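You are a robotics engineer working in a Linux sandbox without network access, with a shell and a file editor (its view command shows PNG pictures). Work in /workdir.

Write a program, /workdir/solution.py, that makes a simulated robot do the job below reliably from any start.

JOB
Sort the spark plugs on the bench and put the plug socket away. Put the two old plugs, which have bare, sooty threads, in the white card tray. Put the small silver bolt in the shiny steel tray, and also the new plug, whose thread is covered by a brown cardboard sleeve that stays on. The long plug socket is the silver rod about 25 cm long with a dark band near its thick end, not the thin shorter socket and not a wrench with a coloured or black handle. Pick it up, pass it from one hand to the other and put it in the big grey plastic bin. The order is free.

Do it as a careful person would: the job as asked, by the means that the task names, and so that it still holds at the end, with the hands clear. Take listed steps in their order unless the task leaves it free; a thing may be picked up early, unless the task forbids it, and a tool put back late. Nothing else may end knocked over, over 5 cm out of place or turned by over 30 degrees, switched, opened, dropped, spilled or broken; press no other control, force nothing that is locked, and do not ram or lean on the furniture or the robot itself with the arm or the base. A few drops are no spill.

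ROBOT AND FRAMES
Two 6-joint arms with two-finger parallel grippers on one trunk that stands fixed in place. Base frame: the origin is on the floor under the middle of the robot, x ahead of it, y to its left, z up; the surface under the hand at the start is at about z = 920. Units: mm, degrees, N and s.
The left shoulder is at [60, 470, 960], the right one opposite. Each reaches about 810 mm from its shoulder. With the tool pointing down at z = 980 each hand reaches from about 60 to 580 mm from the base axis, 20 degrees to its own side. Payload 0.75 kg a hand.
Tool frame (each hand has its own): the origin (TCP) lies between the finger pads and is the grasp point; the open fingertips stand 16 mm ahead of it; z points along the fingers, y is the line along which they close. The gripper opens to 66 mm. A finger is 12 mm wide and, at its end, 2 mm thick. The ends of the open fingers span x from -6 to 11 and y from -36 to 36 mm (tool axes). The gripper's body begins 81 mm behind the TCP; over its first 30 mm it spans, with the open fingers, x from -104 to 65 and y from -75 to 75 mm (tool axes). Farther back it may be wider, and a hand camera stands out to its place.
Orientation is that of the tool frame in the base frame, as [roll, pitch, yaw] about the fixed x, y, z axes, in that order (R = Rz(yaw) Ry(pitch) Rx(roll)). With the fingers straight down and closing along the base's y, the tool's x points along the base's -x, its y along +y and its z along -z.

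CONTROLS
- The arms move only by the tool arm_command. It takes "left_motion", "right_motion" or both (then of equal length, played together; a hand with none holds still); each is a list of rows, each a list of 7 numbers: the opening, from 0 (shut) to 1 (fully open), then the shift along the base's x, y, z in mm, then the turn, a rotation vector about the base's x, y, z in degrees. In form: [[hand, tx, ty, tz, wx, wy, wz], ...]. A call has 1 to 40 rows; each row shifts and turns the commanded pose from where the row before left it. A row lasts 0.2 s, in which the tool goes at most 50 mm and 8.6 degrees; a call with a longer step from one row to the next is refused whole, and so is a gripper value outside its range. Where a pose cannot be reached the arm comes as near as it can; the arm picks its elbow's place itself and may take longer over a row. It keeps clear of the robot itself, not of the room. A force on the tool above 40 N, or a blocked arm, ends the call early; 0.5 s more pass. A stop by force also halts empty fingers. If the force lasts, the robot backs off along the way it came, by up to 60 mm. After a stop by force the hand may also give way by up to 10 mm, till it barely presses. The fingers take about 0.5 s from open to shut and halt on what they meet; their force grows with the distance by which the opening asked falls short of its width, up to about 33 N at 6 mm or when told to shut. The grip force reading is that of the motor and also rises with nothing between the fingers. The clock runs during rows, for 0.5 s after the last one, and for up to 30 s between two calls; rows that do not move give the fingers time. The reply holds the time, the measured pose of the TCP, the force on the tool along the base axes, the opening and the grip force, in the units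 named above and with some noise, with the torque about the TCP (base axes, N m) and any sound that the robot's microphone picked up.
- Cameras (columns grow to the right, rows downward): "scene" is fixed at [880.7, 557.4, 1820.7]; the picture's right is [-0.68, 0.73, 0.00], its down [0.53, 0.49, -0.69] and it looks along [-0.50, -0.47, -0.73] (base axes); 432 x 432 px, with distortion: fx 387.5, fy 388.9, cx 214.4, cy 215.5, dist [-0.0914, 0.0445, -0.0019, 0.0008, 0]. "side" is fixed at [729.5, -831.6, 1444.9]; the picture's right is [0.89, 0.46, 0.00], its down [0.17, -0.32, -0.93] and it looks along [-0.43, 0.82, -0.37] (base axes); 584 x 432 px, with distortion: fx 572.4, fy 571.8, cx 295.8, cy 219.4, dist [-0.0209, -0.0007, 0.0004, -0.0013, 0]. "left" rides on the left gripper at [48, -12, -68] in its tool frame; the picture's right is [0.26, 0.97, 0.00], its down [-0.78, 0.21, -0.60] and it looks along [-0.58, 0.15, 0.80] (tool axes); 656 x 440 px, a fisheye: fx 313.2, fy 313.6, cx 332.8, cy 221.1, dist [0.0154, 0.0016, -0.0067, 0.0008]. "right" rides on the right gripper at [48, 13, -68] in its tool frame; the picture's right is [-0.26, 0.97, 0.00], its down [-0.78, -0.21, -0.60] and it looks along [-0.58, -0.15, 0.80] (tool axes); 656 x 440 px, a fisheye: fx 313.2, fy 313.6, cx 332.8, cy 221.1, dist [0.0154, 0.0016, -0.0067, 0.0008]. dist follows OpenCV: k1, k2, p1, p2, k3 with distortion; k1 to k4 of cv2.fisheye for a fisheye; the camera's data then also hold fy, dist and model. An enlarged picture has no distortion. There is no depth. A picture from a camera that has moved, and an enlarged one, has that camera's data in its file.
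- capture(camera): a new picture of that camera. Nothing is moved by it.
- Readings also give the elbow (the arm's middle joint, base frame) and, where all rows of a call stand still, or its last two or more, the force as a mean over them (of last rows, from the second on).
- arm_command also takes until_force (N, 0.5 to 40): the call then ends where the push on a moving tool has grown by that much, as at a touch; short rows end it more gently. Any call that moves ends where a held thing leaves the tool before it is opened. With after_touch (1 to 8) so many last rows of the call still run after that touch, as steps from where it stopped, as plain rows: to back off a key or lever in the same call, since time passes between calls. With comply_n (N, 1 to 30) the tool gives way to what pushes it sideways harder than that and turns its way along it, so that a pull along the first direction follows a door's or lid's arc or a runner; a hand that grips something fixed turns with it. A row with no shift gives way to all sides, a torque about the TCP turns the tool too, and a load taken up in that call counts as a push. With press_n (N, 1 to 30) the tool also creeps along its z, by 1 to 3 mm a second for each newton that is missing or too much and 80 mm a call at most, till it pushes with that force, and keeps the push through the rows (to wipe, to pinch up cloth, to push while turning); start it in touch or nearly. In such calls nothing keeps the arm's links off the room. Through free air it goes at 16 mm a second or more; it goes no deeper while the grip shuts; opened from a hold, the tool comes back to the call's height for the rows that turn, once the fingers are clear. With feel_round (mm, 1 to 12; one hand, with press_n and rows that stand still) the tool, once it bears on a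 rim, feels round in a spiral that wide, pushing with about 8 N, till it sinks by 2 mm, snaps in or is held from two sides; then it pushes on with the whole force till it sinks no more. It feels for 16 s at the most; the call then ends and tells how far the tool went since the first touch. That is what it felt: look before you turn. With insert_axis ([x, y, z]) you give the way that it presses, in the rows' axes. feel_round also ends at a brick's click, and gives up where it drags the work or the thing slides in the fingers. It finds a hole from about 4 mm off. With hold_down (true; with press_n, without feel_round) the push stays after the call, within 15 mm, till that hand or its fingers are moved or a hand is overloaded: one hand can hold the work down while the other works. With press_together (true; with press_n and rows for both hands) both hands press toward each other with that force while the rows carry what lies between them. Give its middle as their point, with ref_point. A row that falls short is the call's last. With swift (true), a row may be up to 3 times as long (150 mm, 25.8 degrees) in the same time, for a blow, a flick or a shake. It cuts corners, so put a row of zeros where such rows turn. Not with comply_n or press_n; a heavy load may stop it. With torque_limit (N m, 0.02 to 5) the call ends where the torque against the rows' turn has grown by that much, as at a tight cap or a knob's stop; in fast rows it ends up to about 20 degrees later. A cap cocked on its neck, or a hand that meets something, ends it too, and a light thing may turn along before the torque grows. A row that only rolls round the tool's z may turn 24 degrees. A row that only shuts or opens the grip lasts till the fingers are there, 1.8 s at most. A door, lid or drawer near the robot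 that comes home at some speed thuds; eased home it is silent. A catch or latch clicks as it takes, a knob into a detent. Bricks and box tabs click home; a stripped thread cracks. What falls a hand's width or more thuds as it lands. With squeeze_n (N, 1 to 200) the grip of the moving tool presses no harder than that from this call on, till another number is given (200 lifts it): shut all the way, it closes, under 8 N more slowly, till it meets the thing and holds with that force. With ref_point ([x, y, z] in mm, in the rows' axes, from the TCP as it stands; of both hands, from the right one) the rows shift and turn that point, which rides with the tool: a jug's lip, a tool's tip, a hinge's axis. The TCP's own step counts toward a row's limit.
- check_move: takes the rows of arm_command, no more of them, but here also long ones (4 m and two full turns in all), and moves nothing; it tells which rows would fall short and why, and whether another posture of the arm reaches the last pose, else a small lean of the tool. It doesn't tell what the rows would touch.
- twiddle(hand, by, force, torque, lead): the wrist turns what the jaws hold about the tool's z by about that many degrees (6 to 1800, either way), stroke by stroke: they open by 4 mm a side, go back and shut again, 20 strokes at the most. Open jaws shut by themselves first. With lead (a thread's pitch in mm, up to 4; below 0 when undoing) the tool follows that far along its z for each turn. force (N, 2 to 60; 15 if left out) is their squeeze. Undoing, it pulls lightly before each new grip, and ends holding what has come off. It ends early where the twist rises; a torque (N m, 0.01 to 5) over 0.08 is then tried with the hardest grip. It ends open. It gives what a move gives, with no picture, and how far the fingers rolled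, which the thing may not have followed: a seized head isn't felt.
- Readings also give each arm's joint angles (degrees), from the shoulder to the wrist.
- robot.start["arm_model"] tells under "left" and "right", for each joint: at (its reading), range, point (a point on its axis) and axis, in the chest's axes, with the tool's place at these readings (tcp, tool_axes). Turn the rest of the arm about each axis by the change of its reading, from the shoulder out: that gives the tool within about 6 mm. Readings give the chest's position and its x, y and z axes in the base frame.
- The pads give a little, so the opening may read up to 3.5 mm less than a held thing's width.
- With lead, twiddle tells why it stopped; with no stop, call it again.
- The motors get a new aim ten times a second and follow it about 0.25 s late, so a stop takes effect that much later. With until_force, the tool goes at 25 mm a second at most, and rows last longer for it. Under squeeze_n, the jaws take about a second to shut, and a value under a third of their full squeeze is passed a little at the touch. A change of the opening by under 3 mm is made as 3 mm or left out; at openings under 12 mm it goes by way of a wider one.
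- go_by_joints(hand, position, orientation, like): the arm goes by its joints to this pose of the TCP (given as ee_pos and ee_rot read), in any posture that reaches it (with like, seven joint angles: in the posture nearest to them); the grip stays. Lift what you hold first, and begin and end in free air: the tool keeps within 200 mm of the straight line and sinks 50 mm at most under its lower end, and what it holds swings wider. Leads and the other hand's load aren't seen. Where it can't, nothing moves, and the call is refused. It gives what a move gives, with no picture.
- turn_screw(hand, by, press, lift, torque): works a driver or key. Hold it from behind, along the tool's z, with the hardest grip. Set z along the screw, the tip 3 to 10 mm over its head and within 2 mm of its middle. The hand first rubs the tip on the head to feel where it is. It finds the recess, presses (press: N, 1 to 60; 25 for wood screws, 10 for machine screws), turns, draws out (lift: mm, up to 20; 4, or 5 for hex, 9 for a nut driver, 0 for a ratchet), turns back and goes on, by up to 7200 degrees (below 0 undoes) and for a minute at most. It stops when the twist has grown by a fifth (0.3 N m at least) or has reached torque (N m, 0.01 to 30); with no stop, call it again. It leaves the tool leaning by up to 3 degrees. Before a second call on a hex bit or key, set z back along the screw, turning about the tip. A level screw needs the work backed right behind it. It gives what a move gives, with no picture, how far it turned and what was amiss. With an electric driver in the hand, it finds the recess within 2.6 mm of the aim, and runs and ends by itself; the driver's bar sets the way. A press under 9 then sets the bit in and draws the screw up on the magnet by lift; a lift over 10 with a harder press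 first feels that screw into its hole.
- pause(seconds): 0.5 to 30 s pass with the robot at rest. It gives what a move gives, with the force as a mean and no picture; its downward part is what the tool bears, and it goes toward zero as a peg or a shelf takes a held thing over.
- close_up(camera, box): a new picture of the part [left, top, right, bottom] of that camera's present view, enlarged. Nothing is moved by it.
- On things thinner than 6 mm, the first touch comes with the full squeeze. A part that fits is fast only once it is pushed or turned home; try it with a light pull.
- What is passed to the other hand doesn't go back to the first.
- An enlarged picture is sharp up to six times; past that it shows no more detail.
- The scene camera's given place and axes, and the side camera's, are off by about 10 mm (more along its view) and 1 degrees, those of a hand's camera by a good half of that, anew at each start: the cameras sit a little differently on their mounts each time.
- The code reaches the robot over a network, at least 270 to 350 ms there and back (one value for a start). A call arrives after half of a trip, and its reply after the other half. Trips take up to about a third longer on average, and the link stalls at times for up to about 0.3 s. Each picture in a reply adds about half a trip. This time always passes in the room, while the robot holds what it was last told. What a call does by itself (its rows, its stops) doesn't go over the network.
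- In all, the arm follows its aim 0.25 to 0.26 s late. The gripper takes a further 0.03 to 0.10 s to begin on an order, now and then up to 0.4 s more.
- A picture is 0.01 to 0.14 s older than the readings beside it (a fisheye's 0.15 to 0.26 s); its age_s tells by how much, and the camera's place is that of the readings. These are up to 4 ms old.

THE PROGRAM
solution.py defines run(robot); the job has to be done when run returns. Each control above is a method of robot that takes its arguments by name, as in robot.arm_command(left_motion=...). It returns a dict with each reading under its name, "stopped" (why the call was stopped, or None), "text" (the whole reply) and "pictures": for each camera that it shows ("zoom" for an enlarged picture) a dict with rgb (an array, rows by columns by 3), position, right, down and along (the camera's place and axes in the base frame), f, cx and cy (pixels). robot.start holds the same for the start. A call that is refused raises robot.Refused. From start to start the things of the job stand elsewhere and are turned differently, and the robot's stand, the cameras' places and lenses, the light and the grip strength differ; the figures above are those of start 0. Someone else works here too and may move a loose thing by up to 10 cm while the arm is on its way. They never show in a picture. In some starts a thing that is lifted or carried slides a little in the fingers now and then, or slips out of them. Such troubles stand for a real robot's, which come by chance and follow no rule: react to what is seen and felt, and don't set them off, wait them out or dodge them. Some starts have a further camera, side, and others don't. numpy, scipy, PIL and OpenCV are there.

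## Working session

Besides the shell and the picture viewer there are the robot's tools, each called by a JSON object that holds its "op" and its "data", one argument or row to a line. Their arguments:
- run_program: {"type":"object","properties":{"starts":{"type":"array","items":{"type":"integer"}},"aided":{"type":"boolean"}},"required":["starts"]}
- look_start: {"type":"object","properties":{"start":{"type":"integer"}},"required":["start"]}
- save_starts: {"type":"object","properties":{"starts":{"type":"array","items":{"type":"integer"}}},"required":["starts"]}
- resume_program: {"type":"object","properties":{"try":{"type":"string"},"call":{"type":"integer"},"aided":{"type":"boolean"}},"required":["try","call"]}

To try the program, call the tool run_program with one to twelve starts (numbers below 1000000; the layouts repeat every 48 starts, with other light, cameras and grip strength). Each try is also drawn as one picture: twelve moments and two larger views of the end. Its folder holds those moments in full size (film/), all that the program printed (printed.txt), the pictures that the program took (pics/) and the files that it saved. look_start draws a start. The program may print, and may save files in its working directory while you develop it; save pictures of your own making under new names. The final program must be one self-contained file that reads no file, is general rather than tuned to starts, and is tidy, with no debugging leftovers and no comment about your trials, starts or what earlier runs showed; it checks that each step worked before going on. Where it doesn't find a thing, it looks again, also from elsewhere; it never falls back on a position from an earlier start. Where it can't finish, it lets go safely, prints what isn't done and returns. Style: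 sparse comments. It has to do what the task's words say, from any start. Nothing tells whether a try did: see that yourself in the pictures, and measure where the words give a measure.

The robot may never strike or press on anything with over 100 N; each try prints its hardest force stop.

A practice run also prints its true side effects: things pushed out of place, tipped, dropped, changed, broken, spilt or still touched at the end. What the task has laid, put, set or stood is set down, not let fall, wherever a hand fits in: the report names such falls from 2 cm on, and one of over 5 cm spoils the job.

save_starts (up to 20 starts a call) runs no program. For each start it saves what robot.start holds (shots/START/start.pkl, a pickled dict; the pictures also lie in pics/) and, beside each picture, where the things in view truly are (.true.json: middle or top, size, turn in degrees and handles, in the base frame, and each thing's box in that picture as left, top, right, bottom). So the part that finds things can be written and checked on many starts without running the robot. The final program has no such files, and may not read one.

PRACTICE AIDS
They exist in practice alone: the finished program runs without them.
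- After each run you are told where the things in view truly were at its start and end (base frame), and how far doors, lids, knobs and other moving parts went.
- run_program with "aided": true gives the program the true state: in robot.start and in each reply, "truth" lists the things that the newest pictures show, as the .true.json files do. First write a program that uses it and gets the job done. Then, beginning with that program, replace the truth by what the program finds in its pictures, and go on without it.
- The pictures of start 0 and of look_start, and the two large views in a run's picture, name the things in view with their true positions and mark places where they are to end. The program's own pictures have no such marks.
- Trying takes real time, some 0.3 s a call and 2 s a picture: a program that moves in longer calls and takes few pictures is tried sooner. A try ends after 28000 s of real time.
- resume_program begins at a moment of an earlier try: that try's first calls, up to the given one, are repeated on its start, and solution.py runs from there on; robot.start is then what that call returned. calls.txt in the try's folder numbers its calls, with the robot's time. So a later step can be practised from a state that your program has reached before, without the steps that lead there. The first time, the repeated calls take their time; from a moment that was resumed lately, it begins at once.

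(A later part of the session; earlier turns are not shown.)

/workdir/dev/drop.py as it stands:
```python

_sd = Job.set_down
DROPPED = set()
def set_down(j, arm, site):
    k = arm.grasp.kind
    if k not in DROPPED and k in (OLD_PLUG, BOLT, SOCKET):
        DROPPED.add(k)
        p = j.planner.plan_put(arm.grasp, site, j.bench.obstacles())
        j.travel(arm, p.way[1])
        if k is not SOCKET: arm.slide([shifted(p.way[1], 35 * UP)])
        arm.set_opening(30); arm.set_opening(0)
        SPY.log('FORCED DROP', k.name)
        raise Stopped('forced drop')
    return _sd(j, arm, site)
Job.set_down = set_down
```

```bash
cd /workdir/dev; wc -l p*.py dbg.py drop.py; cat build.sh; cat p1_geometry.py
```

```text
  146 p1_geometry.py
  299 p2_camera.py
  279 p3_things.py
  342 p4_plan.py
  140 p5_arm.py
  179 p6_sight.py
  415 p7_job.py
   95 dbg.py
   15 drop.py
 1910 total
#!/bin/bash
cd /workdir/dev; cat p[1-8]_*.py "$@" > ../solution.py; python3 -m py_compile ../solution.py && wc -l ../solution.py
"""Sorts the spark plugs and the bolt into their trays, hands the plug socket over and lays it in the bin.

Units are mm and degrees; poses are 4 x 4 matrices in the base frame unless a name says otherwise.
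"""
import collections
import copy
import itertools

import cv2
import numpy as np
from scipy.spatial import cKDTree
from scipy.spatial.transform import Rotation

BENCH = 920.0
UP = np.array([0.0, 0.0, 1.0])
SIDE = {'left': 1.0, 'right': -1.0}
OTHER = {'left': 'right', 'right': 'left'}
SHOULDER = {hand: np.array([60.0, 470.0 * side, 960.0]) for hand, side in SIDE.items()}
UPPER_ARM, FOREARM, WRIST = np.array([60.0, 0.0, 300.0]), 300.0, 200.0
JOINT_LOW = np.array([-120.0, -95.0, 28.0, -160.0, 10.0, -166.0])
JOINT_HIGH = np.array([120.0, 65.0, 168.0, 160.0, 120.0, 166.0])
STRETCHED = 46.0  # with the elbow straighter than this, joint friction can read as an overload
FULL_OPEN = 66.0
PAD = np.array([3.0, 0.0, 16.0])  # midway between the fingertips, in the tool frame


class Trouble(Exception):
    """A step didn't work out."""


class Stopped(Trouble):
    """A move ended early."""


class OutOfReach(Trouble):
    """No plan gets the hand to where it has to go."""


# ---------------------------------------------------------------- geometry

def turn(axis, angle):
    """Rotation matrices about the coordinate axis 0, 1 or 2."""
    a = np.radians(angle)
    i, j = (axis + 1) % 3, (axis + 2) % 3
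    R = np.zeros(np.shape(a) + (3, 3))
    R[..., axis, axis] = 1
    R[..., i, i] = R[..., j, j] = np.cos(a)
    R[..., j, i], R[..., i, j] = np.sin(a), -np.sin(a)
    return R


def pose(R=np.eye(3), p=(0, 0, 0)):
    T = np.zeros(np.broadcast_shapes(np.shape(R)[:-2], np.shape(p)[:-1]) + (4, 4))
    T[..., :3, :3], T[..., :3, 3], T[..., 3, 3] = R, p, 1
    return T


def inverse(T):
    R = np.swapaxes(T[..., :3, :3], -1, -2)
    return pose(R, -(R @ T[..., :3, 3:])[..., 0])


def carry(T, points):
    return np.asarray(points, float) @ np.swapaxes(T[..., :3, :3], -1, -2) + T[..., None, :3, 3]


def shifted(T, step):
    return pose(T[..., :3, :3], T[..., :3, 3] + step)


def spin(vector):
    return Rotation.from_rotvec(vector, degrees=True).as_matrix()


def nudged(T, change):
    """T shifted by change[:3] and turned about its own origin by change[3:]."""
    return pose(spin(change[..., 3:]) @ T[..., :3, :3], T[..., :3, 3] + change[..., :3])


def between(A, B):
    """The shift and rotation vector that lead from A to B."""
    twist = Rotation.from_matrix(B[:3, :3] @ A[:3, :3].T).as_rotvec(degrees=True)
    return np.r_[B[:3, 3] - A[:3, 3], twist]


def length(v):
    return np.linalg.norm(v, axis=-1)


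def ramp(value, low, high):
    return np.clip((value - low) / (high - low), 0, 1)


def forward(q):
    """The tool's pose and the elbow's place, relative to the shoulder."""
    heading = turn(2, q[..., 0])
    elbow = heading @ turn(1, q[..., 1]) @ UPPER_ARM
    fore = heading @ turn(1, q[..., 1] + q[..., 2])
    R = fore @ turn(2, q[..., 3]) @ turn(1, q[..., 4]) @ turn(2, q[..., 5])
    return pose(R, elbow + FOREARM * fore[..., 2] + WRIST * R[..., 2]), elbow


def backward(T):
    """Joint angles for a tool pose relative to the shoulder; where it is too far, the elbow is out of range."""
    w = T[..., :3, 3] - WRIST * T[..., :3, 2]
    a, b, d = length(UPPER_ARM), FOREARM, length(w)
    heading = np.degrees(np.arctan2(w[..., 1], w[..., 0]))
    slope = np.arctan2(length(w[..., :2]), w[..., 2])
    upper = slope - np.arccos(np.clip((a * a + d * d - b * b) / (2 * a * d), -1, 1))
    fore = np.degrees(slope + np.arccos(np.clip((b * b + d * d - a * a) / (2 * b * d), -1, 1)))
    shoulder = np.degrees(upper - np.arctan2(UPPER_ARM[0], UPPER_ARM[2]))
    M = turn(1, -fore) @ turn(2, -heading) @ T[..., :3, :3]
    wrist = np.degrees([np.arctan2(M[..., 1, 2], M[..., 0, 2]), np.arccos(np.clip(M[..., 2, 2], -1, 1)),
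                        np.arctan2(M[..., 2, 1], -M[..., 2, 0])])
    return np.stack([heading, shoulder, fore - shoulder - 0.3 * np.maximum(d - a - b, 0), *wrist], -1)


def along_path(corners, stride):
    """Joint angles along straight legs between corners, at most about a stride apart at the tool."""
    path = []
    for a, b in zip(corners, corners[1:]):
        tools = forward(np.linspace(a, b, 9))[0]
        longest = max(length(np.diff(tools[:, :3, 3], axis=0)).max() * 8 / stride, length(b - a) / 7, 1e-3)
        path += list(np.linspace(a, b, int(np.ceil(longest)) + 1)[1:])
    return path


def joint_room(q):
    return np.minimum(q - JOINT_LOW, JOINT_HIGH - q).min(-1)


def evolve(score, seeds, spread, rng, rounds=10, brood=30, shrink=0.08):
    """Improves each seed by a narrowing random search; returns them with their scores, best first."""
    X = np.array(seeds, float)
    for k in np.geomspace(1, shrink, rounds):
        Y = X[:, None] + rng.normal(size=(len(X), brood, X.shape[1])) * spread * k
        Y[:, 0] = X
        marks = score(Y.reshape(-1, X.shape[1])).reshape(len(X), brood)
        X, best = Y[np.arange(len(X)), marks.argmax(1)], marks.max(1)
    order = np.argsort(-best)
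    return X[order], best[order]


def in_batches(function, X, size=3000):
    return np.concatenate([function(X[i:i + size]) for i in range(0, len(X), size)])
```

```bash
cd /workdir/dev; cat p4_plan.py
```

```text
# ---------------------------------------------------------------- clearance

DOWN = turn(1, 180)
ALONG = np.array([1.0, 0.0, 0.0])
BODY_POINTS = np.concatenate(BODY)
FOREARM_POINTS = loft((30, -38, 38, -38, 38), (-210, -38, 38, -38, 38), 40)
UNFIT = 100.0  # a cost from here on marks a plan that can't be carried out


class Capsule:
    def __init__(self, a, b, radius):
        self.a, self.way, self.radius = np.float32(a), np.float32(b - a), radius
        self.top = max(a[2], b[2]) + radius

    def distance(self, points, over):
        d = points - self.a
        d -= np.clip(d @ self.way / (self.way @ self.way), 0, 1)[:, None] * self.way
        return np.sqrt(np.einsum('ij,ij->i', d, d)) - self.radius


class Box:
    """A container: solid, except for a hand that is over it, which has its walls to keep from."""

    def __init__(self, thing):
        self.thing, self.top = thing, BENCH + thing.kind.height

    def distance(self, points, over):
        out = self.thing.outside(points[:, :2])
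        out = np.where(self.thing.outside(over) < 0, np.maximum(-out - 2.5, out - 45), out)
        above = points[:, 2] - self.top
        return np.hypot(np.maximum(out, 0), np.maximum(above, 0)) + np.minimum(np.maximum(out, above), 0)


def obstacle(thing):
    if thing.kind.home is None:
        return Box(thing)
    half, radius = thing.kind.size
    return Capsule(*carry(thing.axis, [(radius - half) * ALONG, (half - radius) * ALONG]), radius)


def gap(obstacles, points, tool):
    """For each pose of the tool, the least distance between its points and the obstacles."""
    least = np.full(points.shape[:2], 40, np.float32)
    points = points.astype(np.float32)
    for ceiling in (BENCH + 60, np.inf):
        group = [o for o in obstacles if (o.top < BENCH + 35) == np.isfinite(ceiling)]
        rows, columns = np.nonzero(points[..., 2] < min(ceiling, max([o.top for o in group], default=0) + 40))
        if len(rows):
            some, over = points[rows, columns], tool[:, :2, 3].astype(np.float32)[rows]
            least[rows, columns] = np.min([least[rows, columns]] + [o.distance(some, over) for o in group], 0)
    return least.min(1)


def spine(kind):
    """Points along a thing's axis."""
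    half = kind.size[0] - 0.6 * kind.size[1]
    return np.linspace(-half, half, int(half / 7) + 2)[:, None] * ALONG


def below(value, wanted, scale):
    return (np.maximum(wanted - value, 0) / scale) ** 2


def shortfall(slack, wanted):
    return below(slack, wanted, wanted / 2) + UNFIT * (slack < 0)


def grip_of(along, pitch, flip, bite):
    """The tool's pose in the frame of a thing's axis, with the fingertips' lower corner by bite past that axis."""
    R = turn(2, flip) @ turn(1, pitch) @ DOWN
    depth = (bite - 5 * abs(np.sin(np.radians(pitch)))) / np.cos(np.radians(pitch))
    point = PAD - np.multiply.outer(depth, UP)
    return pose(R, np.multiply.outer(along, ALONG) - (R @ point[..., None])[..., 0])


def bite_on_bench(kind, roll):
    roll = np.radians(roll)
    return (kind.height - (kind.size[1] + 1) * abs(np.sin(roll))) / np.cos(roll)


def backed(tool, distance):
    return shifted(tool, -distance * tool[..., :3, 2])


def way_in(tool, rise, back=55):
    """The poses by which the tool comes to a place, ending with it."""
    above = shifted(tool, rise)
    return [backed(above, back), above, shifted(tool, rise / 2), tool]


class Grasp:
    """A hand's hold on a thing; grip is the tool's pose in the frame of the thing's axis, up to a roll about it."""

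    def __init__(self, hand, kind, grip):
        self.hand, self.kind, self.grip = hand, kind, grip

    def points(self, tool):
        return carry(tool @ inverse(self.grip), spine(self.kind))


# ---------------------------------------------------------------- planning

Plan = collections.namedtuple('Plan', 'cost X way grasp')


class Planner:
    """Searches for hand poses that the arms reach and that keep clear of the things."""

    def __init__(self, rig, rng):
        self.rig, self.rng, self.edge = rig, rng, 0.0

    def room(self, q, tool, opening, obstacles):
        """The distance of a hand and its forearm from the obstacles and the bench."""
        wrist = tool[:, :3, 3] - WRIST * tool[:, :3, 2]
        forearm = carry(pose(turn(2, q[:, 0]) @ turn(1, q[:, 1] + q[:, 2]), wrist), FOREARM_POINTS)
        body = np.concatenate([carry(tool, BODY_POINTS), forearm], 1)
        points = np.concatenate([carry(tool, np.concatenate(fingers(opening))), body], 1)
        return np.minimum(gap(obstacles, points, tool), body[..., 2].min(1) - BENCH - 8)

    def strain(self, hand, tools, opening, obstacles, grasp=None, wanted=12):
        """The cost of a row of poses: the worst of them counts."""
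        joints = [self.rig.joints(hand, tool) for tool in tools]
        cost = shortfall(np.min([joint_room(q) for q in joints], 0), 8)
        fit = cost < UNFIT
        cost[~fit] += UNFIT
        elbow, wrist = np.min(joints, 0)[:, [2, 4]].T
        cost += below(elbow, STRETCHED + 9, 6) + below(elbow, STRETCHED, 1.2) + below(wrist, 40, 15)
        if fit.any():
            slack = [self.room(q[fit], tool[fit], opening, obstacles) for q, tool in zip(joints, tools)]
            if grasp:
                slack += [gap(obstacles, grasp.points(tool)[fit], tool[fit]) - grasp.kind.size[1] for tool in tools]
            cost[fit] += shortfall(np.min(slack, 0), wanted)
        return cost

    def search(self, cost, low, high, choices=(), seed=None):
        """Minimises cost between bounds; the entries listed in choices take only one of their bounds."""
        low, high, choices = np.array(low, float), np.array(high, float), list(choices)
        spread = (high - low) / 7
        spread[choices] = 0

        def score(X):
            return -in_batches(cost, np.clip(X, low, high), 400)

        if seed is not None:
            found, marks = evolve(score, [seed], spread / 5, self.rng, 8, 30, 0.2)
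            return np.clip(found[0], low, high), -marks[0]
        best = np.zeros((0, len(low)))
        for effort in (1, 4):
            seeds = self.rng.uniform(low, high, (1000 * effort, len(low)))
            seeds[:, choices] = np.where(seeds > (low + high) / 2, high, low)[:, choices]
            seeds = evolve(score, seeds[np.argsort(-score(seeds))[:12 * effort]], spread, self.rng, 7, 14, 0.3)[0]
            best, marks = evolve(score, np.r_[best[:1], seeds[:2 + effort]], spread / 3, self.rng, 14, 30, 0.1)
            if not 5 < -marks[0] < 2.5 * UNFIT:
                break
        return np.clip(best[0], low, high), -marks[0]

    def pick(self, hand, thing, X, obstacles):
        """The grasp, the way to it and their cost, for X = (along, pitch, flip, roll)."""
        along, pitch, flip, roll = X.T
        kind = thing.kind
        grasp = Grasp(hand, kind, grip_of(along, pitch, flip, bite_on_bench(kind, roll)))
        rise = 25 if thing.within is None else thing.within.kind.height + 8
        way = way_in(thing.axis @ pose(turn(0, roll)) @ grasp.grip, rise * UP)
        cost = (self.strain(hand, way, kind.opening, obstacles) + ((along - kind.hold[1]) / kind.hold[3]) ** 2
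                + 8 * ramp(abs(along - kind.shoulder), 9, 5) + (pitch / 35) ** 2 + (roll / kind.height / 1.6) ** 2)
        return grasp, way, cost

    def lay(self, grasp, site, X, obstacles):
        """The way to set a thing down at a site and its cost, for X = (x, y, yaw, roll, slope, lift)."""
        x, y, yaw, roll, slope, lift = X.T
        kind, opening, lift = grasp.kind, grasp.kind.opening - 9, np.maximum(lift, 0)
        tool = site.frame @ pose(turn(2, yaw) @ turn(1, slope) @ turn(0, roll), np.c_[x, y, 0 * x]) @ grasp.grip
        lowest = np.minimum(carry(tool, np.concatenate(fingers(opening)[:2]))[..., 2].min(1),
                            grasp.points(tool)[..., 2].min(1) - kind.height)
        fall = BENCH - lowest - kind.height + lift
        tool = shifted(tool, np.outer(BENCH + 2 - lowest + lift, UP))
        way = way_in(tool, np.outer(np.maximum(max(site.kind.height, 20) + 9 - lift, 10), UP))
        ends = carry(inverse(site.frame), grasp.points(tool)[:, [0, -1]])[..., :2]
        margin = (site.kind.size - abs(ends)).min((1, 2)) - kind.size[1] - 2
        at_rest = carry(site.frame @ pose(turn(2, yaw), np.c_[x, y, 0 * x + kind.height + 2]), spine(kind))
        apart_by = gap([o for o in obstacles if isinstance(o, Capsule)], at_rest, tool) - kind.size[1]
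        cost = (self.strain(grasp.hand, way, opening, obstacles, grasp, 9) + (roll / 30) ** 2 + (fall / 8) ** 2
                + 3 * ramp(fall, 13, 18) + below(-fall, -32, 1) + (x / 40) ** 2 + (y / 40) ** 2
                + shortfall(margin, 15) + below(margin, 9, 3) + below(apart_by, 5, 3.5))
        if site.awaits > 1:
            cost += below(abs(y) - kind.size[0] * abs(np.sin(np.radians(yaw))), 15, 6)
        return way, cost

    def lean(self, grasp, crate, X, obstacles):
        """The way to lay the plug socket from the bin's back wall up onto its front lip, and its cost.

        X = (y, yaw, end, roll, tilt, lift, swing); tilt and lift raise it from where it will rest.
        It comes in level, rolled farther by swing.
        """
        y, yaw, end, roll, tilt, lift, swing = X.T
        tilt, lift = np.maximum(tilt, 0), np.maximum(lift, 0)
        R = turn(2, yaw) @ turn(1, -BIN_SLOPE - tilt)
        foot = BIN_FOOT + np.c_[0 * y, y - 120 * np.sin(np.radians(yaw)), lift]
        axis = crate.frame @ pose(R @ turn(2, end) @ turn(0, roll), foot + SOCKET.size[0] * R[..., 0])
        tool = axis @ grasp.grip
        facing = crate.frame[:3, :3]
        level = facing @ turn(2, yaw) @ turn(0, swing) @ np.swapaxes(facing @ R, 1, 2) @ tool[:, :3, :3]
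        above = pose(level, tool[:, :3, 3] + 35 * facing[:, 0] + np.outer(112 - lift - 2.4 * tilt, UP))
        way = [above, above, shifted(tool, facing @ [25, 0, 35]), tool]
        fall = lift + 2.1 * tilt
        cost = (self.strain(grasp.hand, way[1:], SOCKET.opening, obstacles) + (fall / 6) ** 2
                + np.maximum(fall - 13, 0) + (roll / 25) ** 2 + (swing / 30) ** 2 + (y / 14) ** 2 + (yaw / 7) ** 2)
        return way, cost

    def put(self, site):
        """The function that plans a thing's way into this site, with its bounds and choices."""
        if site.kind is BIN:
            return self.lean, [-25, -10, 0, -35, -3, -5, -30], [25, 10, 180, 35, 9, 18, 30], [2]
        x, y = site.kind.size - 15
        return self.lay, [-x, -y, -200, -62, -20, -15], [x, y, 200, 62, 20, 35], []

    def plan_put(self, grasp, site, obstacles, seed=None):
        lay, low, high, choices = self.put(site)
        X, cost = self.search(lambda X: lay(grasp, site, X, obstacles)[1], low, high, choices, seed)
        return Plan(cost, X, [tool[0] for tool in lay(grasp, site, X[None], obstacles)[0]], grasp)

    def plan_pick(self, hand, thing, site, obstacles, seed=None, reach=None):
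        """Plans a grasp; with a site, one that also suits setting the thing down there."""
        reach = reach or thing.kind.hold[0:3:2]
        lay, low, high, choices = self.put(site) if site else (None, [], [], [])

        def cost(X):
            grasp, _, total = self.pick(hand, thing, X[:, :4], obstacles)
            return total + (lay(grasp, site, X[:, 4:], obstacles)[1] if site else 0)

        X, total = self.search(cost, [reach[0], -53, 0, -35, *low], [reach[1], 40, 180, 35, *high],
                               [2, *(4 + i for i in choices)], seed)
        grasp, way, _ = self.pick(hand, thing, X[None, :4], obstacles)
        return Plan(total, X, [tool[0] for tool in way], Grasp(hand, thing.kind, grasp.grip[0]))

    def plan_taking(self, hand, crate, obstacles, flip):
        """Plans the receiving hand's grasp on the plug socket's dark band so that it suits the bin."""
        _, low, high, _ = self.put(crate)

        def grasp(X):
            return Grasp(hand, SOCKET, grip_of(X[..., 0], X[..., 1], flip + 0 * X[..., 0], 13))

        def cost(X):
            return self.lean(grasp(X), crate, X[:, 2:], obstacles)[1] + (X[:, 0] / 30) ** 2 + (X[:, 1] / 35) ** 2

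        X, total = self.search(cost, [17, -45, *low], [24, 45, *high], [4])
        return Plan(total, X, None, grasp(X))

    def plan_meeting(self, giving, taking, obstacles):
        """Plans the handover; its way holds the giving and the receiving hand's pose."""
        skin = np.concatenate(fingers(SOCKET.opening) + fingers(FULL_OPEN) + BODY)
        angles = np.arange(0, 361, 10)
        berth = cKDTree(carry(giving.grip, skin)).query(carry(pose(turn(0, angles)) @ taking.grip, skin))[0].min(1)
        berth -= 10 + np.maximum(80 - np.minimum(angles, 360 - angles), 0)

        def poses(X):
            axis = pose(turn(2, X[..., 3]) @ turn(1, X[..., 4]) @ turn(0, X[..., 5]), X[..., :3])
            return axis @ giving.grip, axis @ pose(turn(0, X[..., 6])) @ taking.grip

        def cost(X):
            giver, taker = poses(X)
            rod = giving.points(giver)
            return (self.strain(giving.hand, [giver, backed(giver, 70)], FULL_OPEN, obstacles, wanted=25)
                    + self.strain(taking.hand, [taker, backed(taker, 70)], FULL_OPEN, obstacles, wanted=25)
                    + shortfall(np.minimum(gap(obstacles, rod, giver), rod[..., 2].min(1) - BENCH - 30) - 15, 25)
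                    + shortfall(np.interp(X[:, 6], angles, berth), 18)
                    + ((X[:, 2] - BENCH) / 110) ** 2 + (X[:, 4] / 12) ** 2 + below(X[:, 0], self.edge + 130, 50))

        X, total = self.search(cost, [self.edge + 40, -200, BENCH + 55, -220, -20, -90, 80],
                               [self.edge + 250, 200, BENCH + 260, 220, 20, 90, 280])
        return Plan(total, X, poses(X), taking)

    def plan_receiving(self, giving, crate, obstacles):
        """The best handover of the plug socket from this grasp."""
        options = []
        for flip in (0, 180):
            taking = self.plan_taking(OTHER[giving.hand], crate, obstacles, flip)
            if taking.cost < UNFIT:
                meeting = self.plan_meeting(giving, taking.grasp, obstacles)
                taking = meeting._replace(cost=meeting.cost + taking.cost)
            options.append(taking)
        return min(options, key=lambda plan: plan.cost)

    def plan_look(self, hand, point, distance, obstacles, grasp):
        """Plans a pose from which the hand's camera sees a point clear of the fingers."""
        camera = self.rig.mounts[hand][:3, 3]
        sight = camera + np.outer(np.linspace(0, distance, 12), turn(1, -14) @ UP)

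        def tool(X):
            R = turn(2, X[..., 0]) @ turn(1, -X[..., 1]) @ turn(2, X[..., 2] - X[..., 0]) @ turn(1, -14) @ DOWN
            return pose(R, point - R @ sight[-1])

        def cost(X):
            T = tool(X)
            blocked = gap(obstacles, carry(T, sight[:-2]), pose(p=np.tile(point, (len(X), 1))))
            return (self.strain(hand, [T], FULL_OPEN, obstacles, grasp, 35) + (X[:, 1] / 20) ** 2
                    + (self.rig.joints(hand, T)[:, 5] / 90) ** 2 + np.maximum(25 - blocked, 0) / 8)

        X, total = self.search(cost, [-180, 0, -150], [180, 50, 150])
        return Plan(total, X, [tool(X)], None)

    def route(self, hand, start, goal, opening, obstacles, grasp):
        """A way through free air between two sets of joint angles; a load is kept low and over the bench."""
        straight = np.array([start] * 3 + along_path([start, goal], 28) + [goal] * 2)
        wanted = 15 if grasp else 28

        def slack(Q):
            tool = self.rig.tool(hand, Q)
            points = carry(tool, [PAD])
            if grasp:
                held = grasp.points(tool)
                droop = 0.13 * length(held - points) if grasp.kind is SOCKET else 0
                points = np.concatenate([points, held - np.multiply.outer(droop + grasp.kind.size[1], UP)], 1)
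            return np.min([self.room(Q, tool, opening, obstacles), gap(obstacles, points, tool), 4 * joint_room(Q) + wanted,
                           points[..., 2].min(1) - BENCH - 12, points[..., 0].min(1) - 120], 0)

        least = slack(straight)
        if not grasp and least.min() > wanted - 5:
            return [goal]
        offsets = np.array([(out, up) for out in range(-120, 61, 30) for up in (*range(-45, 45, 9), *range(45, 220, 25))])
        outward = turn(2, straight[:, 0])[:, None, :, 0]
        tools = shifted(self.rig.tool(hand, straight)[:, None], offsets[:, :1] * outward)
        Q = self.rig.joints(hand, tools)
        Q[..., 1] -= np.degrees(offsets[:, 1] / length(tools[..., :3, 3] - SHOULDER[hand]))
        room = in_batches(slack, Q.reshape(-1, 6), 400).reshape(Q.shape[:2])
        costs = below(room, wanted, 3) + (offsets ** 2).sum(1) / 100 ** 2 + below(Q[..., 2], STRETCHED + 4, 3)
        if grasp:
            middle = (self.rig.tool(hand, Q) @ inverse(grasp.grip))[..., :3, 3]
            costs += (middle[..., 2] - BENCH) / 50 + below(middle[..., 0], self.edge + 70, 40)
        steps = length(offsets[:, None] - offsets)
        steps = np.where(steps < 40, (steps / 30) ** 2, 1e6)
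        home = length(offsets).argmin()
        total, came_from = steps[home], []
        for cost in costs[1:-1]:
            options = (total + cost)[:, None] + steps
            total, came_from = options.min(0), [options.argmin(0)] + came_from
        chosen = list(itertools.accumulate(came_from, lambda i, before: before[i], initial=home))[:0:-1]
        rows = np.arange(1, len(Q) - 1)
        if room[rows, chosen].min() < min(least[0], least[-1], 6) - 4:
            raise Trouble(f'no free way for the {hand} arm')
        return [*Q[rows, chosen], goal]
```

```bash
cd /workdir/dev; cat p7_job.py
```

```text
# ---------------------------------------------------------------- the job

PARKED = np.array([0.0, -30.0, 92.0, 0.0, 112.0, 0.0])
ORDER = [NEW_PLUG, BOLT, OLD_PLUG, SOCKET]
MOST_SETBACKS = 8


class Job:
    def __init__(self, robot):
        self.robot, self.rng = robot, np.random.default_rng(0)
        self.rig = Rig(robot.start['pictures']['scene'])
        self.arms = {hand: Arm(robot, hand, self.rig) for hand in SIDE}
        self.sight = Sight(robot, self.arms, self.rig, self.rng)
        self.planner, self.bench = Planner(self.rig, self.rng), Bench(self.rng)
        self.receiver = self.faced = self.task = self.origin = self.fallen = None
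        self.setbacks = collections.Counter()

    # moving about

    def go(self, arm, q):
        if abs(q - arm.q).max() > 2.5:
            obstacles = self.bench.obstacles() + self.arms[OTHER[arm.hand]].obstacles()
            opening = max(arm.width, arm.opening)
            arm.follow(self.planner.route(arm.hand, arm.q, q, opening, obstacles, arm.grasp), 30 if arm.grasp else 40)

    def travel(self, arm, tool):
        arm.withdraw()
        self.go(arm, self.rig.joints(arm.hand, tool))
        arm.home_in(tool, 6)

    def park(self, *arms):
        for arm in arms or self.arms.values():
            if not arm.grasp:
                arm.withdraw()
                self.go(arm, PARKED)

    def work_with(self, hand):
        self.park(self.arms[OTHER[hand]])
        return self.arms[hand]

    def holder(self):
        return next((arm for arm in self.arms.values() if arm.grasp), None)

    # getting to know the bench

    def look_at(self, xy, hands=SIDE, distance=250):
        """A close view of a spot from the nearest hand that gets one, as a list."""
        arm = self.aim_camera(xy, hands, distance)
        return [self.sight.from_hand(arm)] if arm else []

    def aim_camera(self, xy, hands, distance):
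        point = np.r_[xy, BENCH]
        for hand in sorted(hands, key=lambda hand: length(point - SHOULDER[hand])):
            plan = self.planner.plan_look(hand, point, distance, self.bench.obstacles(), self.arms[hand].grasp)
            if plan.cost < UNFIT:
                arm = self.work_with(hand)
                arm.opening = 0 if arm.grasp else FULL_OPEN
                self.travel(arm, plan.way[0])
                return arm
        return None

    def calibrate(self, arm):
        hand = arm.hand
        pictures = [self.robot.start['pictures'][hand], self.sight.capture(arm)]
        for x, y, yaw in ((370, 400, 0), (400, 270, -35), (330, 200, -70), (380, 520, 30)):
            if len(self.rig.matches[hand]) < 2:
                arm.slide([pose(turn(2, yaw * SIDE[hand]) @ turn(1, -10) @ DOWN, (x, y * SIDE[hand], 1160))], 40)
                pictures.append(self.sight.capture(arm))
                if len(pictures) == 3 and not self.rig.matches[hand]:
                    self.rig.fit_mount(hand, pictures, self.rng)
                self.sight.from_hand(arm, pictures[-1])
        if not self.rig.matches[hand]:
            raise Trouble(f"the {hand} hand's camera doesn't show the bench")
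        self.park(arm)

    def survey(self):
        """Finds out afresh where everything lies."""
        self.park()
        overview = self.sight.overview()
        for arm in self.arms.values():
            if not self.rig.matches[arm.hand]:
                self.calibrate(arm)
        overview.eye, holder = self.rig.scene(), self.holder()
        if not self.bench.edge:
            self.bench.find_edge(overview)
            self.planner.edge = self.bench.edge
        self.bench.update([overview])
        self.bench.search([overview], skip=[holder.grasp.kind] if holder else [])
        if not holder:
            self.face_bin(overview)
            self.find_missing(overview)

    def find_missing(self, overview):
        """Looks from close by: at doubtful spots, where the fixed camera can't see, and then all over the bench."""
        grid = Grid((320, -600), (700, 600), 20)
        hidden = grid.xy[self.bench.blind([overview], OLD_PLUG)[0].flat(grid, 7, OLD_PLUG.coarsest)[..., 3] < 0.5]
        spots = [np.array([x, y]) for x in (390.0, 560.0) for y in np.arange(-500.0, 501, 200)]
        spots.sort(key=lambda xy: abs(xy[1]) / 30 - (length(hidden - xy) < 130).sum())
        spots += [thing.place[:2] for thing in self.bench.things if not thing.kind.home]
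        visited = []
        while self.bench.missing() and (self.bench.hints or spots) and len(visited) < 25:
            xy = self.bench.hints.pop(0) if self.bench.hints else spots.pop(0)
            if all(length(xy - other) > 40 for other in visited):
                visited.append(xy)
                for view in self.look_at(xy):
                    self.bench.update([view], xy)
                    self.bench.search([view], xy - 200, xy + 200)
                    for container in [t for t in self.bench.things if not t.kind.home and t.outside(xy) < 60]:
                        self.bench.search_in(container, [view])
                    self.face_bin(overview)
        self.bench.hints.clear()

    def face_bin(self, overview):
        """Makes sure of a newly found bin, and tells its low front from its back, by views from several sides."""
        crate, views = self.bench.first(BIN), [overview]
        if not crate or crate is self.faced:
            return
        for offset in (0, 60, -60):
            views += self.look_at(carry(crate.frame, [offset * ALONG])[0, :2], distance=340)
            overview.eye = self.rig.scene()
            seeds = crate.place + np.outer([-20, 0, 20], crate.frame[:3, 0])
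            worse, better = sorted((settle(BIN, views, seeds + flip * UP, 3, self.rng) for flip in (0, 180)),
                                   key=lambda thing: thing.score)
            crate.place = better.place
            if better.score > max(worse.score + 0.09, BIN.sure):
                break
        if better.score > BIN.sure - 0.05:
            self.faced = crate
        else:
            self.bench.things.remove(crate)

    def look_round(self, arm, target):
        """Brings a target's surroundings up to date; returns the views and whether the target shows in them."""
        middle = target.frame[:3, 3]
        views = [self.sight.from_hand(arm), self.sight.around(middle)]
        seen = target in self.bench.update(views, middle)
        if target.within and target in self.bench.things:
            seen = self.bench.track(target, views)
        return views, seen or target.kind not in WANTED

    def look_again(self, arm, target):
        """Makes sure of a target's place, if need be from a better viewpoint; tells how far it has moved."""
        before = target.place[:2]
        if not self.look_round(arm, target)[1]:
            if target not in self.bench.things:
                self.bench.things.append(target)
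            if not (self.aim_camera(before, [arm.hand], 200 + target.kind.height) and self.look_round(arm, target)[1]):
                if target in self.bench.things:
                    self.bench.forget(target)
                raise Trouble(f"the {target.kind.name} doesn't show where it was")
        return length(target.place[:2] - before)

    def stayed(self, arm, target):
        """A last look before the hand goes down."""
        before = target.place[:2]
        if target in self.bench.things and not target.within:
            found = self.bench.locate(target, [self.sight.from_hand(arm), self.sight.around(target.frame[:3, 3])])
            if found.score > target.kind.sure and length(found.place[:2] - before) > 12:
                self.bench.move(target, found.place)
                return False
        return True

    # handling

    def approach(self, arm, target, plan, replan):
        """Brings the hand close over a thing or container, looking and planning anew till that stays put."""
        first = 1 if arm.grasp else 0
        for _ in range(6):
            if plan.cost >= UNFIT:
                raise OutOfReach(f'the {target.kind.name} is out of reach')
            arm.opening = 0 if arm.grasp else FULL_OPEN
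            self.travel(arm, plan.way[first])
            hover = arm.tool
            shift = self.look_again(arm, target)
            plan = replan(plan.X if shift < 15 else None)
            if shift < 15 and plan.cost >= UNFIT:
                plan = replan(None)
            change = between(hover, plan.way[first])
            if plan.cost >= UNFIT or length(change[:3]) > 30 or length(change[3:]) > 15:
                continue
            if length(arm.miss(hover)) > 1:
                self.travel(arm, plan.way[first])
            arm.opening, arm.way = 0 if arm.grasp else target.kind.opening, plan.way
            arm.slide(plan.way[first:2])
            if arm.grasp or self.stayed(arm, target):
                arm.home_in(plan.way[1])
                return plan
            plan = replan(None)
        raise Trouble(f"the {target.kind.name} doesn't keep still")

    def check_hold(self, arm, grasp):
        if not arm.holds(grasp):
            raise Trouble(f"the {grasp.kind.name} isn't in the {arm.hand} hand")

    def pick_up(self, thing, plan, replan):
        arm = self.work_with(plan.grasp.hand)
        plan = self.approach(arm, thing, plan, lambda seed: replan(arm.hand, seed))
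        midway, goal = plan.way[2:]
        arm.slide([midway, goal], 10, free=False)
        if arm.touch_down(goal) > 7 + 0.15 * abs(plan.X[3]):
            raise Trouble(f'the fingers stand on something by the {thing.kind.name}')
        # in a rolled hand the lower finger stands on the bench first, so it gets down fully only half shut
        if abs(plan.X[3]) > 9:
            arm.set_opening(2 * thing.kind.size[1] + 7)
        arm.set_opening(0)
        self.check_hold(arm, plan.grasp)
        self.bench.things.remove(thing)
        arm.grasp, self.origin = plan.grasp, thing.place
        arm.withdraw()
        self.check_hold(arm, plan.grasp)

    def set_down(self, arm, site):
        grasp = arm.grasp

        def replan(seed):
            return self.planner.plan_put(grasp, site, self.bench.obstacles(), seed)

        way = self.approach(arm, site, replan(None), replan).way
        self.check_hold(arm, grasp)
        for tool in way[2:]:
            arm.slide([tool], 12, free=False)
            if arm.miss(tool)[2] > 4 and arm.touch_down(tool) > (14 if grasp.kind is SOCKET else 7):
                raise Trouble(f'the {grasp.kind.name} meets something over the {site.kind.name}')
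        within = site if site.kind in WANTED else None
        axis = inverse(Thing.floor(grasp.kind, within)) @ arm.tool @ inverse(grasp.grip)
        thing = Thing(grasp.kind, [*axis[:2, 3], np.degrees(np.arctan2(axis[1, 0], axis[0, 0]))], within)
        self.bench.add(thing)
        arm.let_go()
        arm.withdraw()
        arm.set_opening(FULL_OPEN)
        return thing

    def check_placed(self, arm, thing):
        """Looks whether a thing lies in its container; if it doesn't show there, whether it lies beside it."""
        views, seen = self.look_round(arm, thing)
        if not seen:
            closer = self.look_at(thing.place[:2], [arm.hand], 260 if thing.kind is SOCKET else 190)
            self.park(arm)
            closer.append(self.sight.around(thing.frame[:3, 3], 150))
            seen, views = self.bench.track(thing, closer), closer + views
        if not seen:
            middle = thing.place[:2]
            beside = spot(thing.kind, self.bench.blind(views, thing.kind, thing), middle - 150, middle + 150, self.rng)
            if beside.score > thing.kind.sure:
                thing.place, thing.within = beside.place, None
                raise Trouble(f'the {thing.kind.name} lies beside the {thing.kind.home.name}')
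            print(f"The {thing.kind.name} was set down in the {thing.kind.home.name}, but doesn't show clearly there.")

    def lay_aside(self, arm):
        """Sets what a hand holds on the bare bench, where both hands reach if there is room."""
        kind = arm.grasp.kind
        home = self.bench.first(kind.home)
        wish = np.array([400, np.clip(home.place[1], -60, 60) if home else arm.tool[1, 3]])
        for site in self.bench.free_places(kind, [self.sight.from_hand(arm), self.sight.overview()], wish, self.origin):
            if self.planner.plan_put(arm.grasp, site, self.bench.obstacles()).cost < 15:
                return self.set_down(arm, site)
        raise Trouble(f'no free place for the {kind.name}')

    def home_of(self, kind):
        home = self.bench.first(kind.home)
        if not home:
            raise OutOfReach(f'the {kind.home.name} is not to be seen')
        home.awaits = sum(t.kind.home is kind.home for t in self.bench.unsorted()) + bool(self.holder())
        return home

    def fetch(self, thing):
        """Picks a thing up in a way that suits what comes next."""
        home, passing = self.home_of(thing.kind), thing.kind is SOCKET and not self.receiver
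        site = None if passing else home

        def plan_for(hand, seed=None):
            reach = (-30, -25) if passing else None
            return self.planner.plan_pick(hand, thing, site, self.bench.obstacles(thing), seed, reach)

        def best_plan():
            plans = []
            for hand in hands:
                if not plans or plans[0].cost > 3:
                    plan = plan_for(hand)
                    if passing and plan.cost < UNFIT:
                        later = self.planner.plan_receiving(plan.grasp, home, self.bench.obstacles(thing))
                        plan = plan._replace(cost=plan.cost + later.cost)
                    plans.append(plan)
            return min(plans, key=lambda plan: plan.cost)

        hands = sorted(SIDE, key=lambda hand: length(home.frame[:3, 3] - SHOULDER[hand]), reverse=passing)
        if thing.kind is SOCKET and self.receiver:
            hands = [self.receiver]
        plan = best_plan()
        if plan.cost >= UNFIT and site:
            site = None
            plan = best_plan()
        self.pick_up(thing, plan, plan_for)

    def hand_over(self, giver):
        taker = self.arms[OTHER[giver.hand]]
        meeting = self.planner.plan_receiving(giver.grasp, self.home_of(SOCKET), self.bench.obstacles())
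        if meeting.cost >= UNFIT:
            raise OutOfReach('the hands have no room to meet')
        giving, taking = meeting.way
        self.park(taker)
        self.travel(giver, giving)
        taking = giver.tool @ inverse(giving) @ taking
        taker.opening = FULL_OPEN
        self.travel(taker, backed(taking, 70))
        self.sight.from_hand(taker)
        self.check_hold(giver, giver.grasp)
        taker.opening, taker.way = 50, [backed(taking, d) for d in (70, 60, 30)]
        taker.slide([backed(taking, 35), taking])
        taker.home_in(taking)
        taker.set_opening(0)
        self.check_hold(taker, meeting.grasp)
        self.receiver, taker.grasp, taker.way = taker.hand, meeting.grasp, None
        giver.way = [backed(giver.tool, d) for d in (70, 60, 30)]
        giver.let_go(50)
        self.park(giver)
        self.check_hold(taker, taker.grasp)

    def deliver(self, arm):
        kind = arm.grasp.kind
        if kind is SOCKET and not self.receiver:
            self.hand_over(arm)
        else:
            self.check_placed(arm, self.set_down(arm, self.home_of(kind)))

    # the course of the work

    def recover(self):
        """Takes stock of the hands after a setback and brings them into free air."""
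        reply = self.robot.pause(seconds=1.5)
        for arm in self.arms.values():
            arm.read(reply)
            if arm.grasp and not arm.holds(arm.grasp):
                lost_at = (arm.tool @ inverse(arm.grasp.grip))[:3, 3]
                self.bench.hints.insert(0, lost_at[:2])
                self.fallen = arm.grasp.kind if lost_at[2] > BENCH + 50 else None
                arm.grasp = None
        for arm in sorted(self.arms.values(), key=lambda arm: bool(arm.grasp)):
            if not arm.grasp and arm.opening == 0:
                arm.let_go()
            arm.withdraw()
            arm.reset_aim()

    def next_thing(self):
        """What to fetch next. A thing that has fallen into its container is taken up once more and set down properly."""
        fallen, self.fallen = self.fallen, None
        if self.bench.things and self.bench.things[-1].kind is fallen:
            return self.bench.things[-1]
        things = [t for t in self.bench.unsorted() if self.setbacks[t.kind] < MOST_SETBACKS
                  and self.bench.first(t.kind.home) and (self.bench.first(BIN) or self.setbacks['search'] >= 2)]
        self.rng.shuffle(things)
        return min(things, key=lambda t: (self.setbacks[t.kind], ORDER.index(t.kind)), default=None)

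    def step(self, stuck):
        """Does the next part of the job; tells whether there was one."""
        holder = self.holder()
        if holder:
            self.task = holder.grasp.kind
            if stuck or self.setbacks[self.task] >= MOST_SETBACKS:
                self.lay_aside(holder)
            else:
                self.deliver(holder)
            return True
        thing = self.next_thing()
        if thing:
            self.task = thing.kind
            self.fetch(thing)
        elif self.bench.missing() and self.setbacks['search'] < 2:
            self.setbacks['search'] += 1
            self.survey()
        else:
            return False
        return True

    def work(self):
        troubles, in_a_row, last = 0, 0, None
        while troubles < 4 * MOST_SETBACKS and in_a_row < MOST_SETBACKS:
            try:
                if last:
                    self.recover()
                if last or not self.sight.chart:
                    self.survey()
                if not self.step(isinstance(last, OutOfReach) or in_a_row > 2):
                    break
                in_a_row, last = 0, None
            except (Trouble, self.robot.Refused) as trouble:
                print(f'Setback: {trouble}.')
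                self.setbacks[self.task] += 1
                troubles, in_a_row, last = troubles + 1, in_a_row + 1, trouble

    def finish(self):
        """Lets go of anything still held, clears the hands and tells what isn't done."""
        for arm in self.arms.values():
            try:
                if arm.grasp:
                    arm.lower_and_let_go()
                self.park(arm)
            except (Trouble, self.robot.Refused) as trouble:
                print(f"The {arm.hand} hand isn't clear: {trouble}.")
        undone = [kind for kind in self.bench.missing() if kind.home] + [thing.kind for thing in self.bench.unsorted()]
        for kind in undone:
            print(f"Not done: the {kind.name} isn't known to be in the {kind.home.name}.")
        if not self.receiver:
            print("Not done: the plug socket wasn't passed from hand to hand.")
        elif not undone:
            print('Done: the plugs and the bolt are in their trays, and the plug socket is in the bin.')


def run(robot):
    job = Job(robot)
    try:
        job.work()
    finally:
        job.finish()
```

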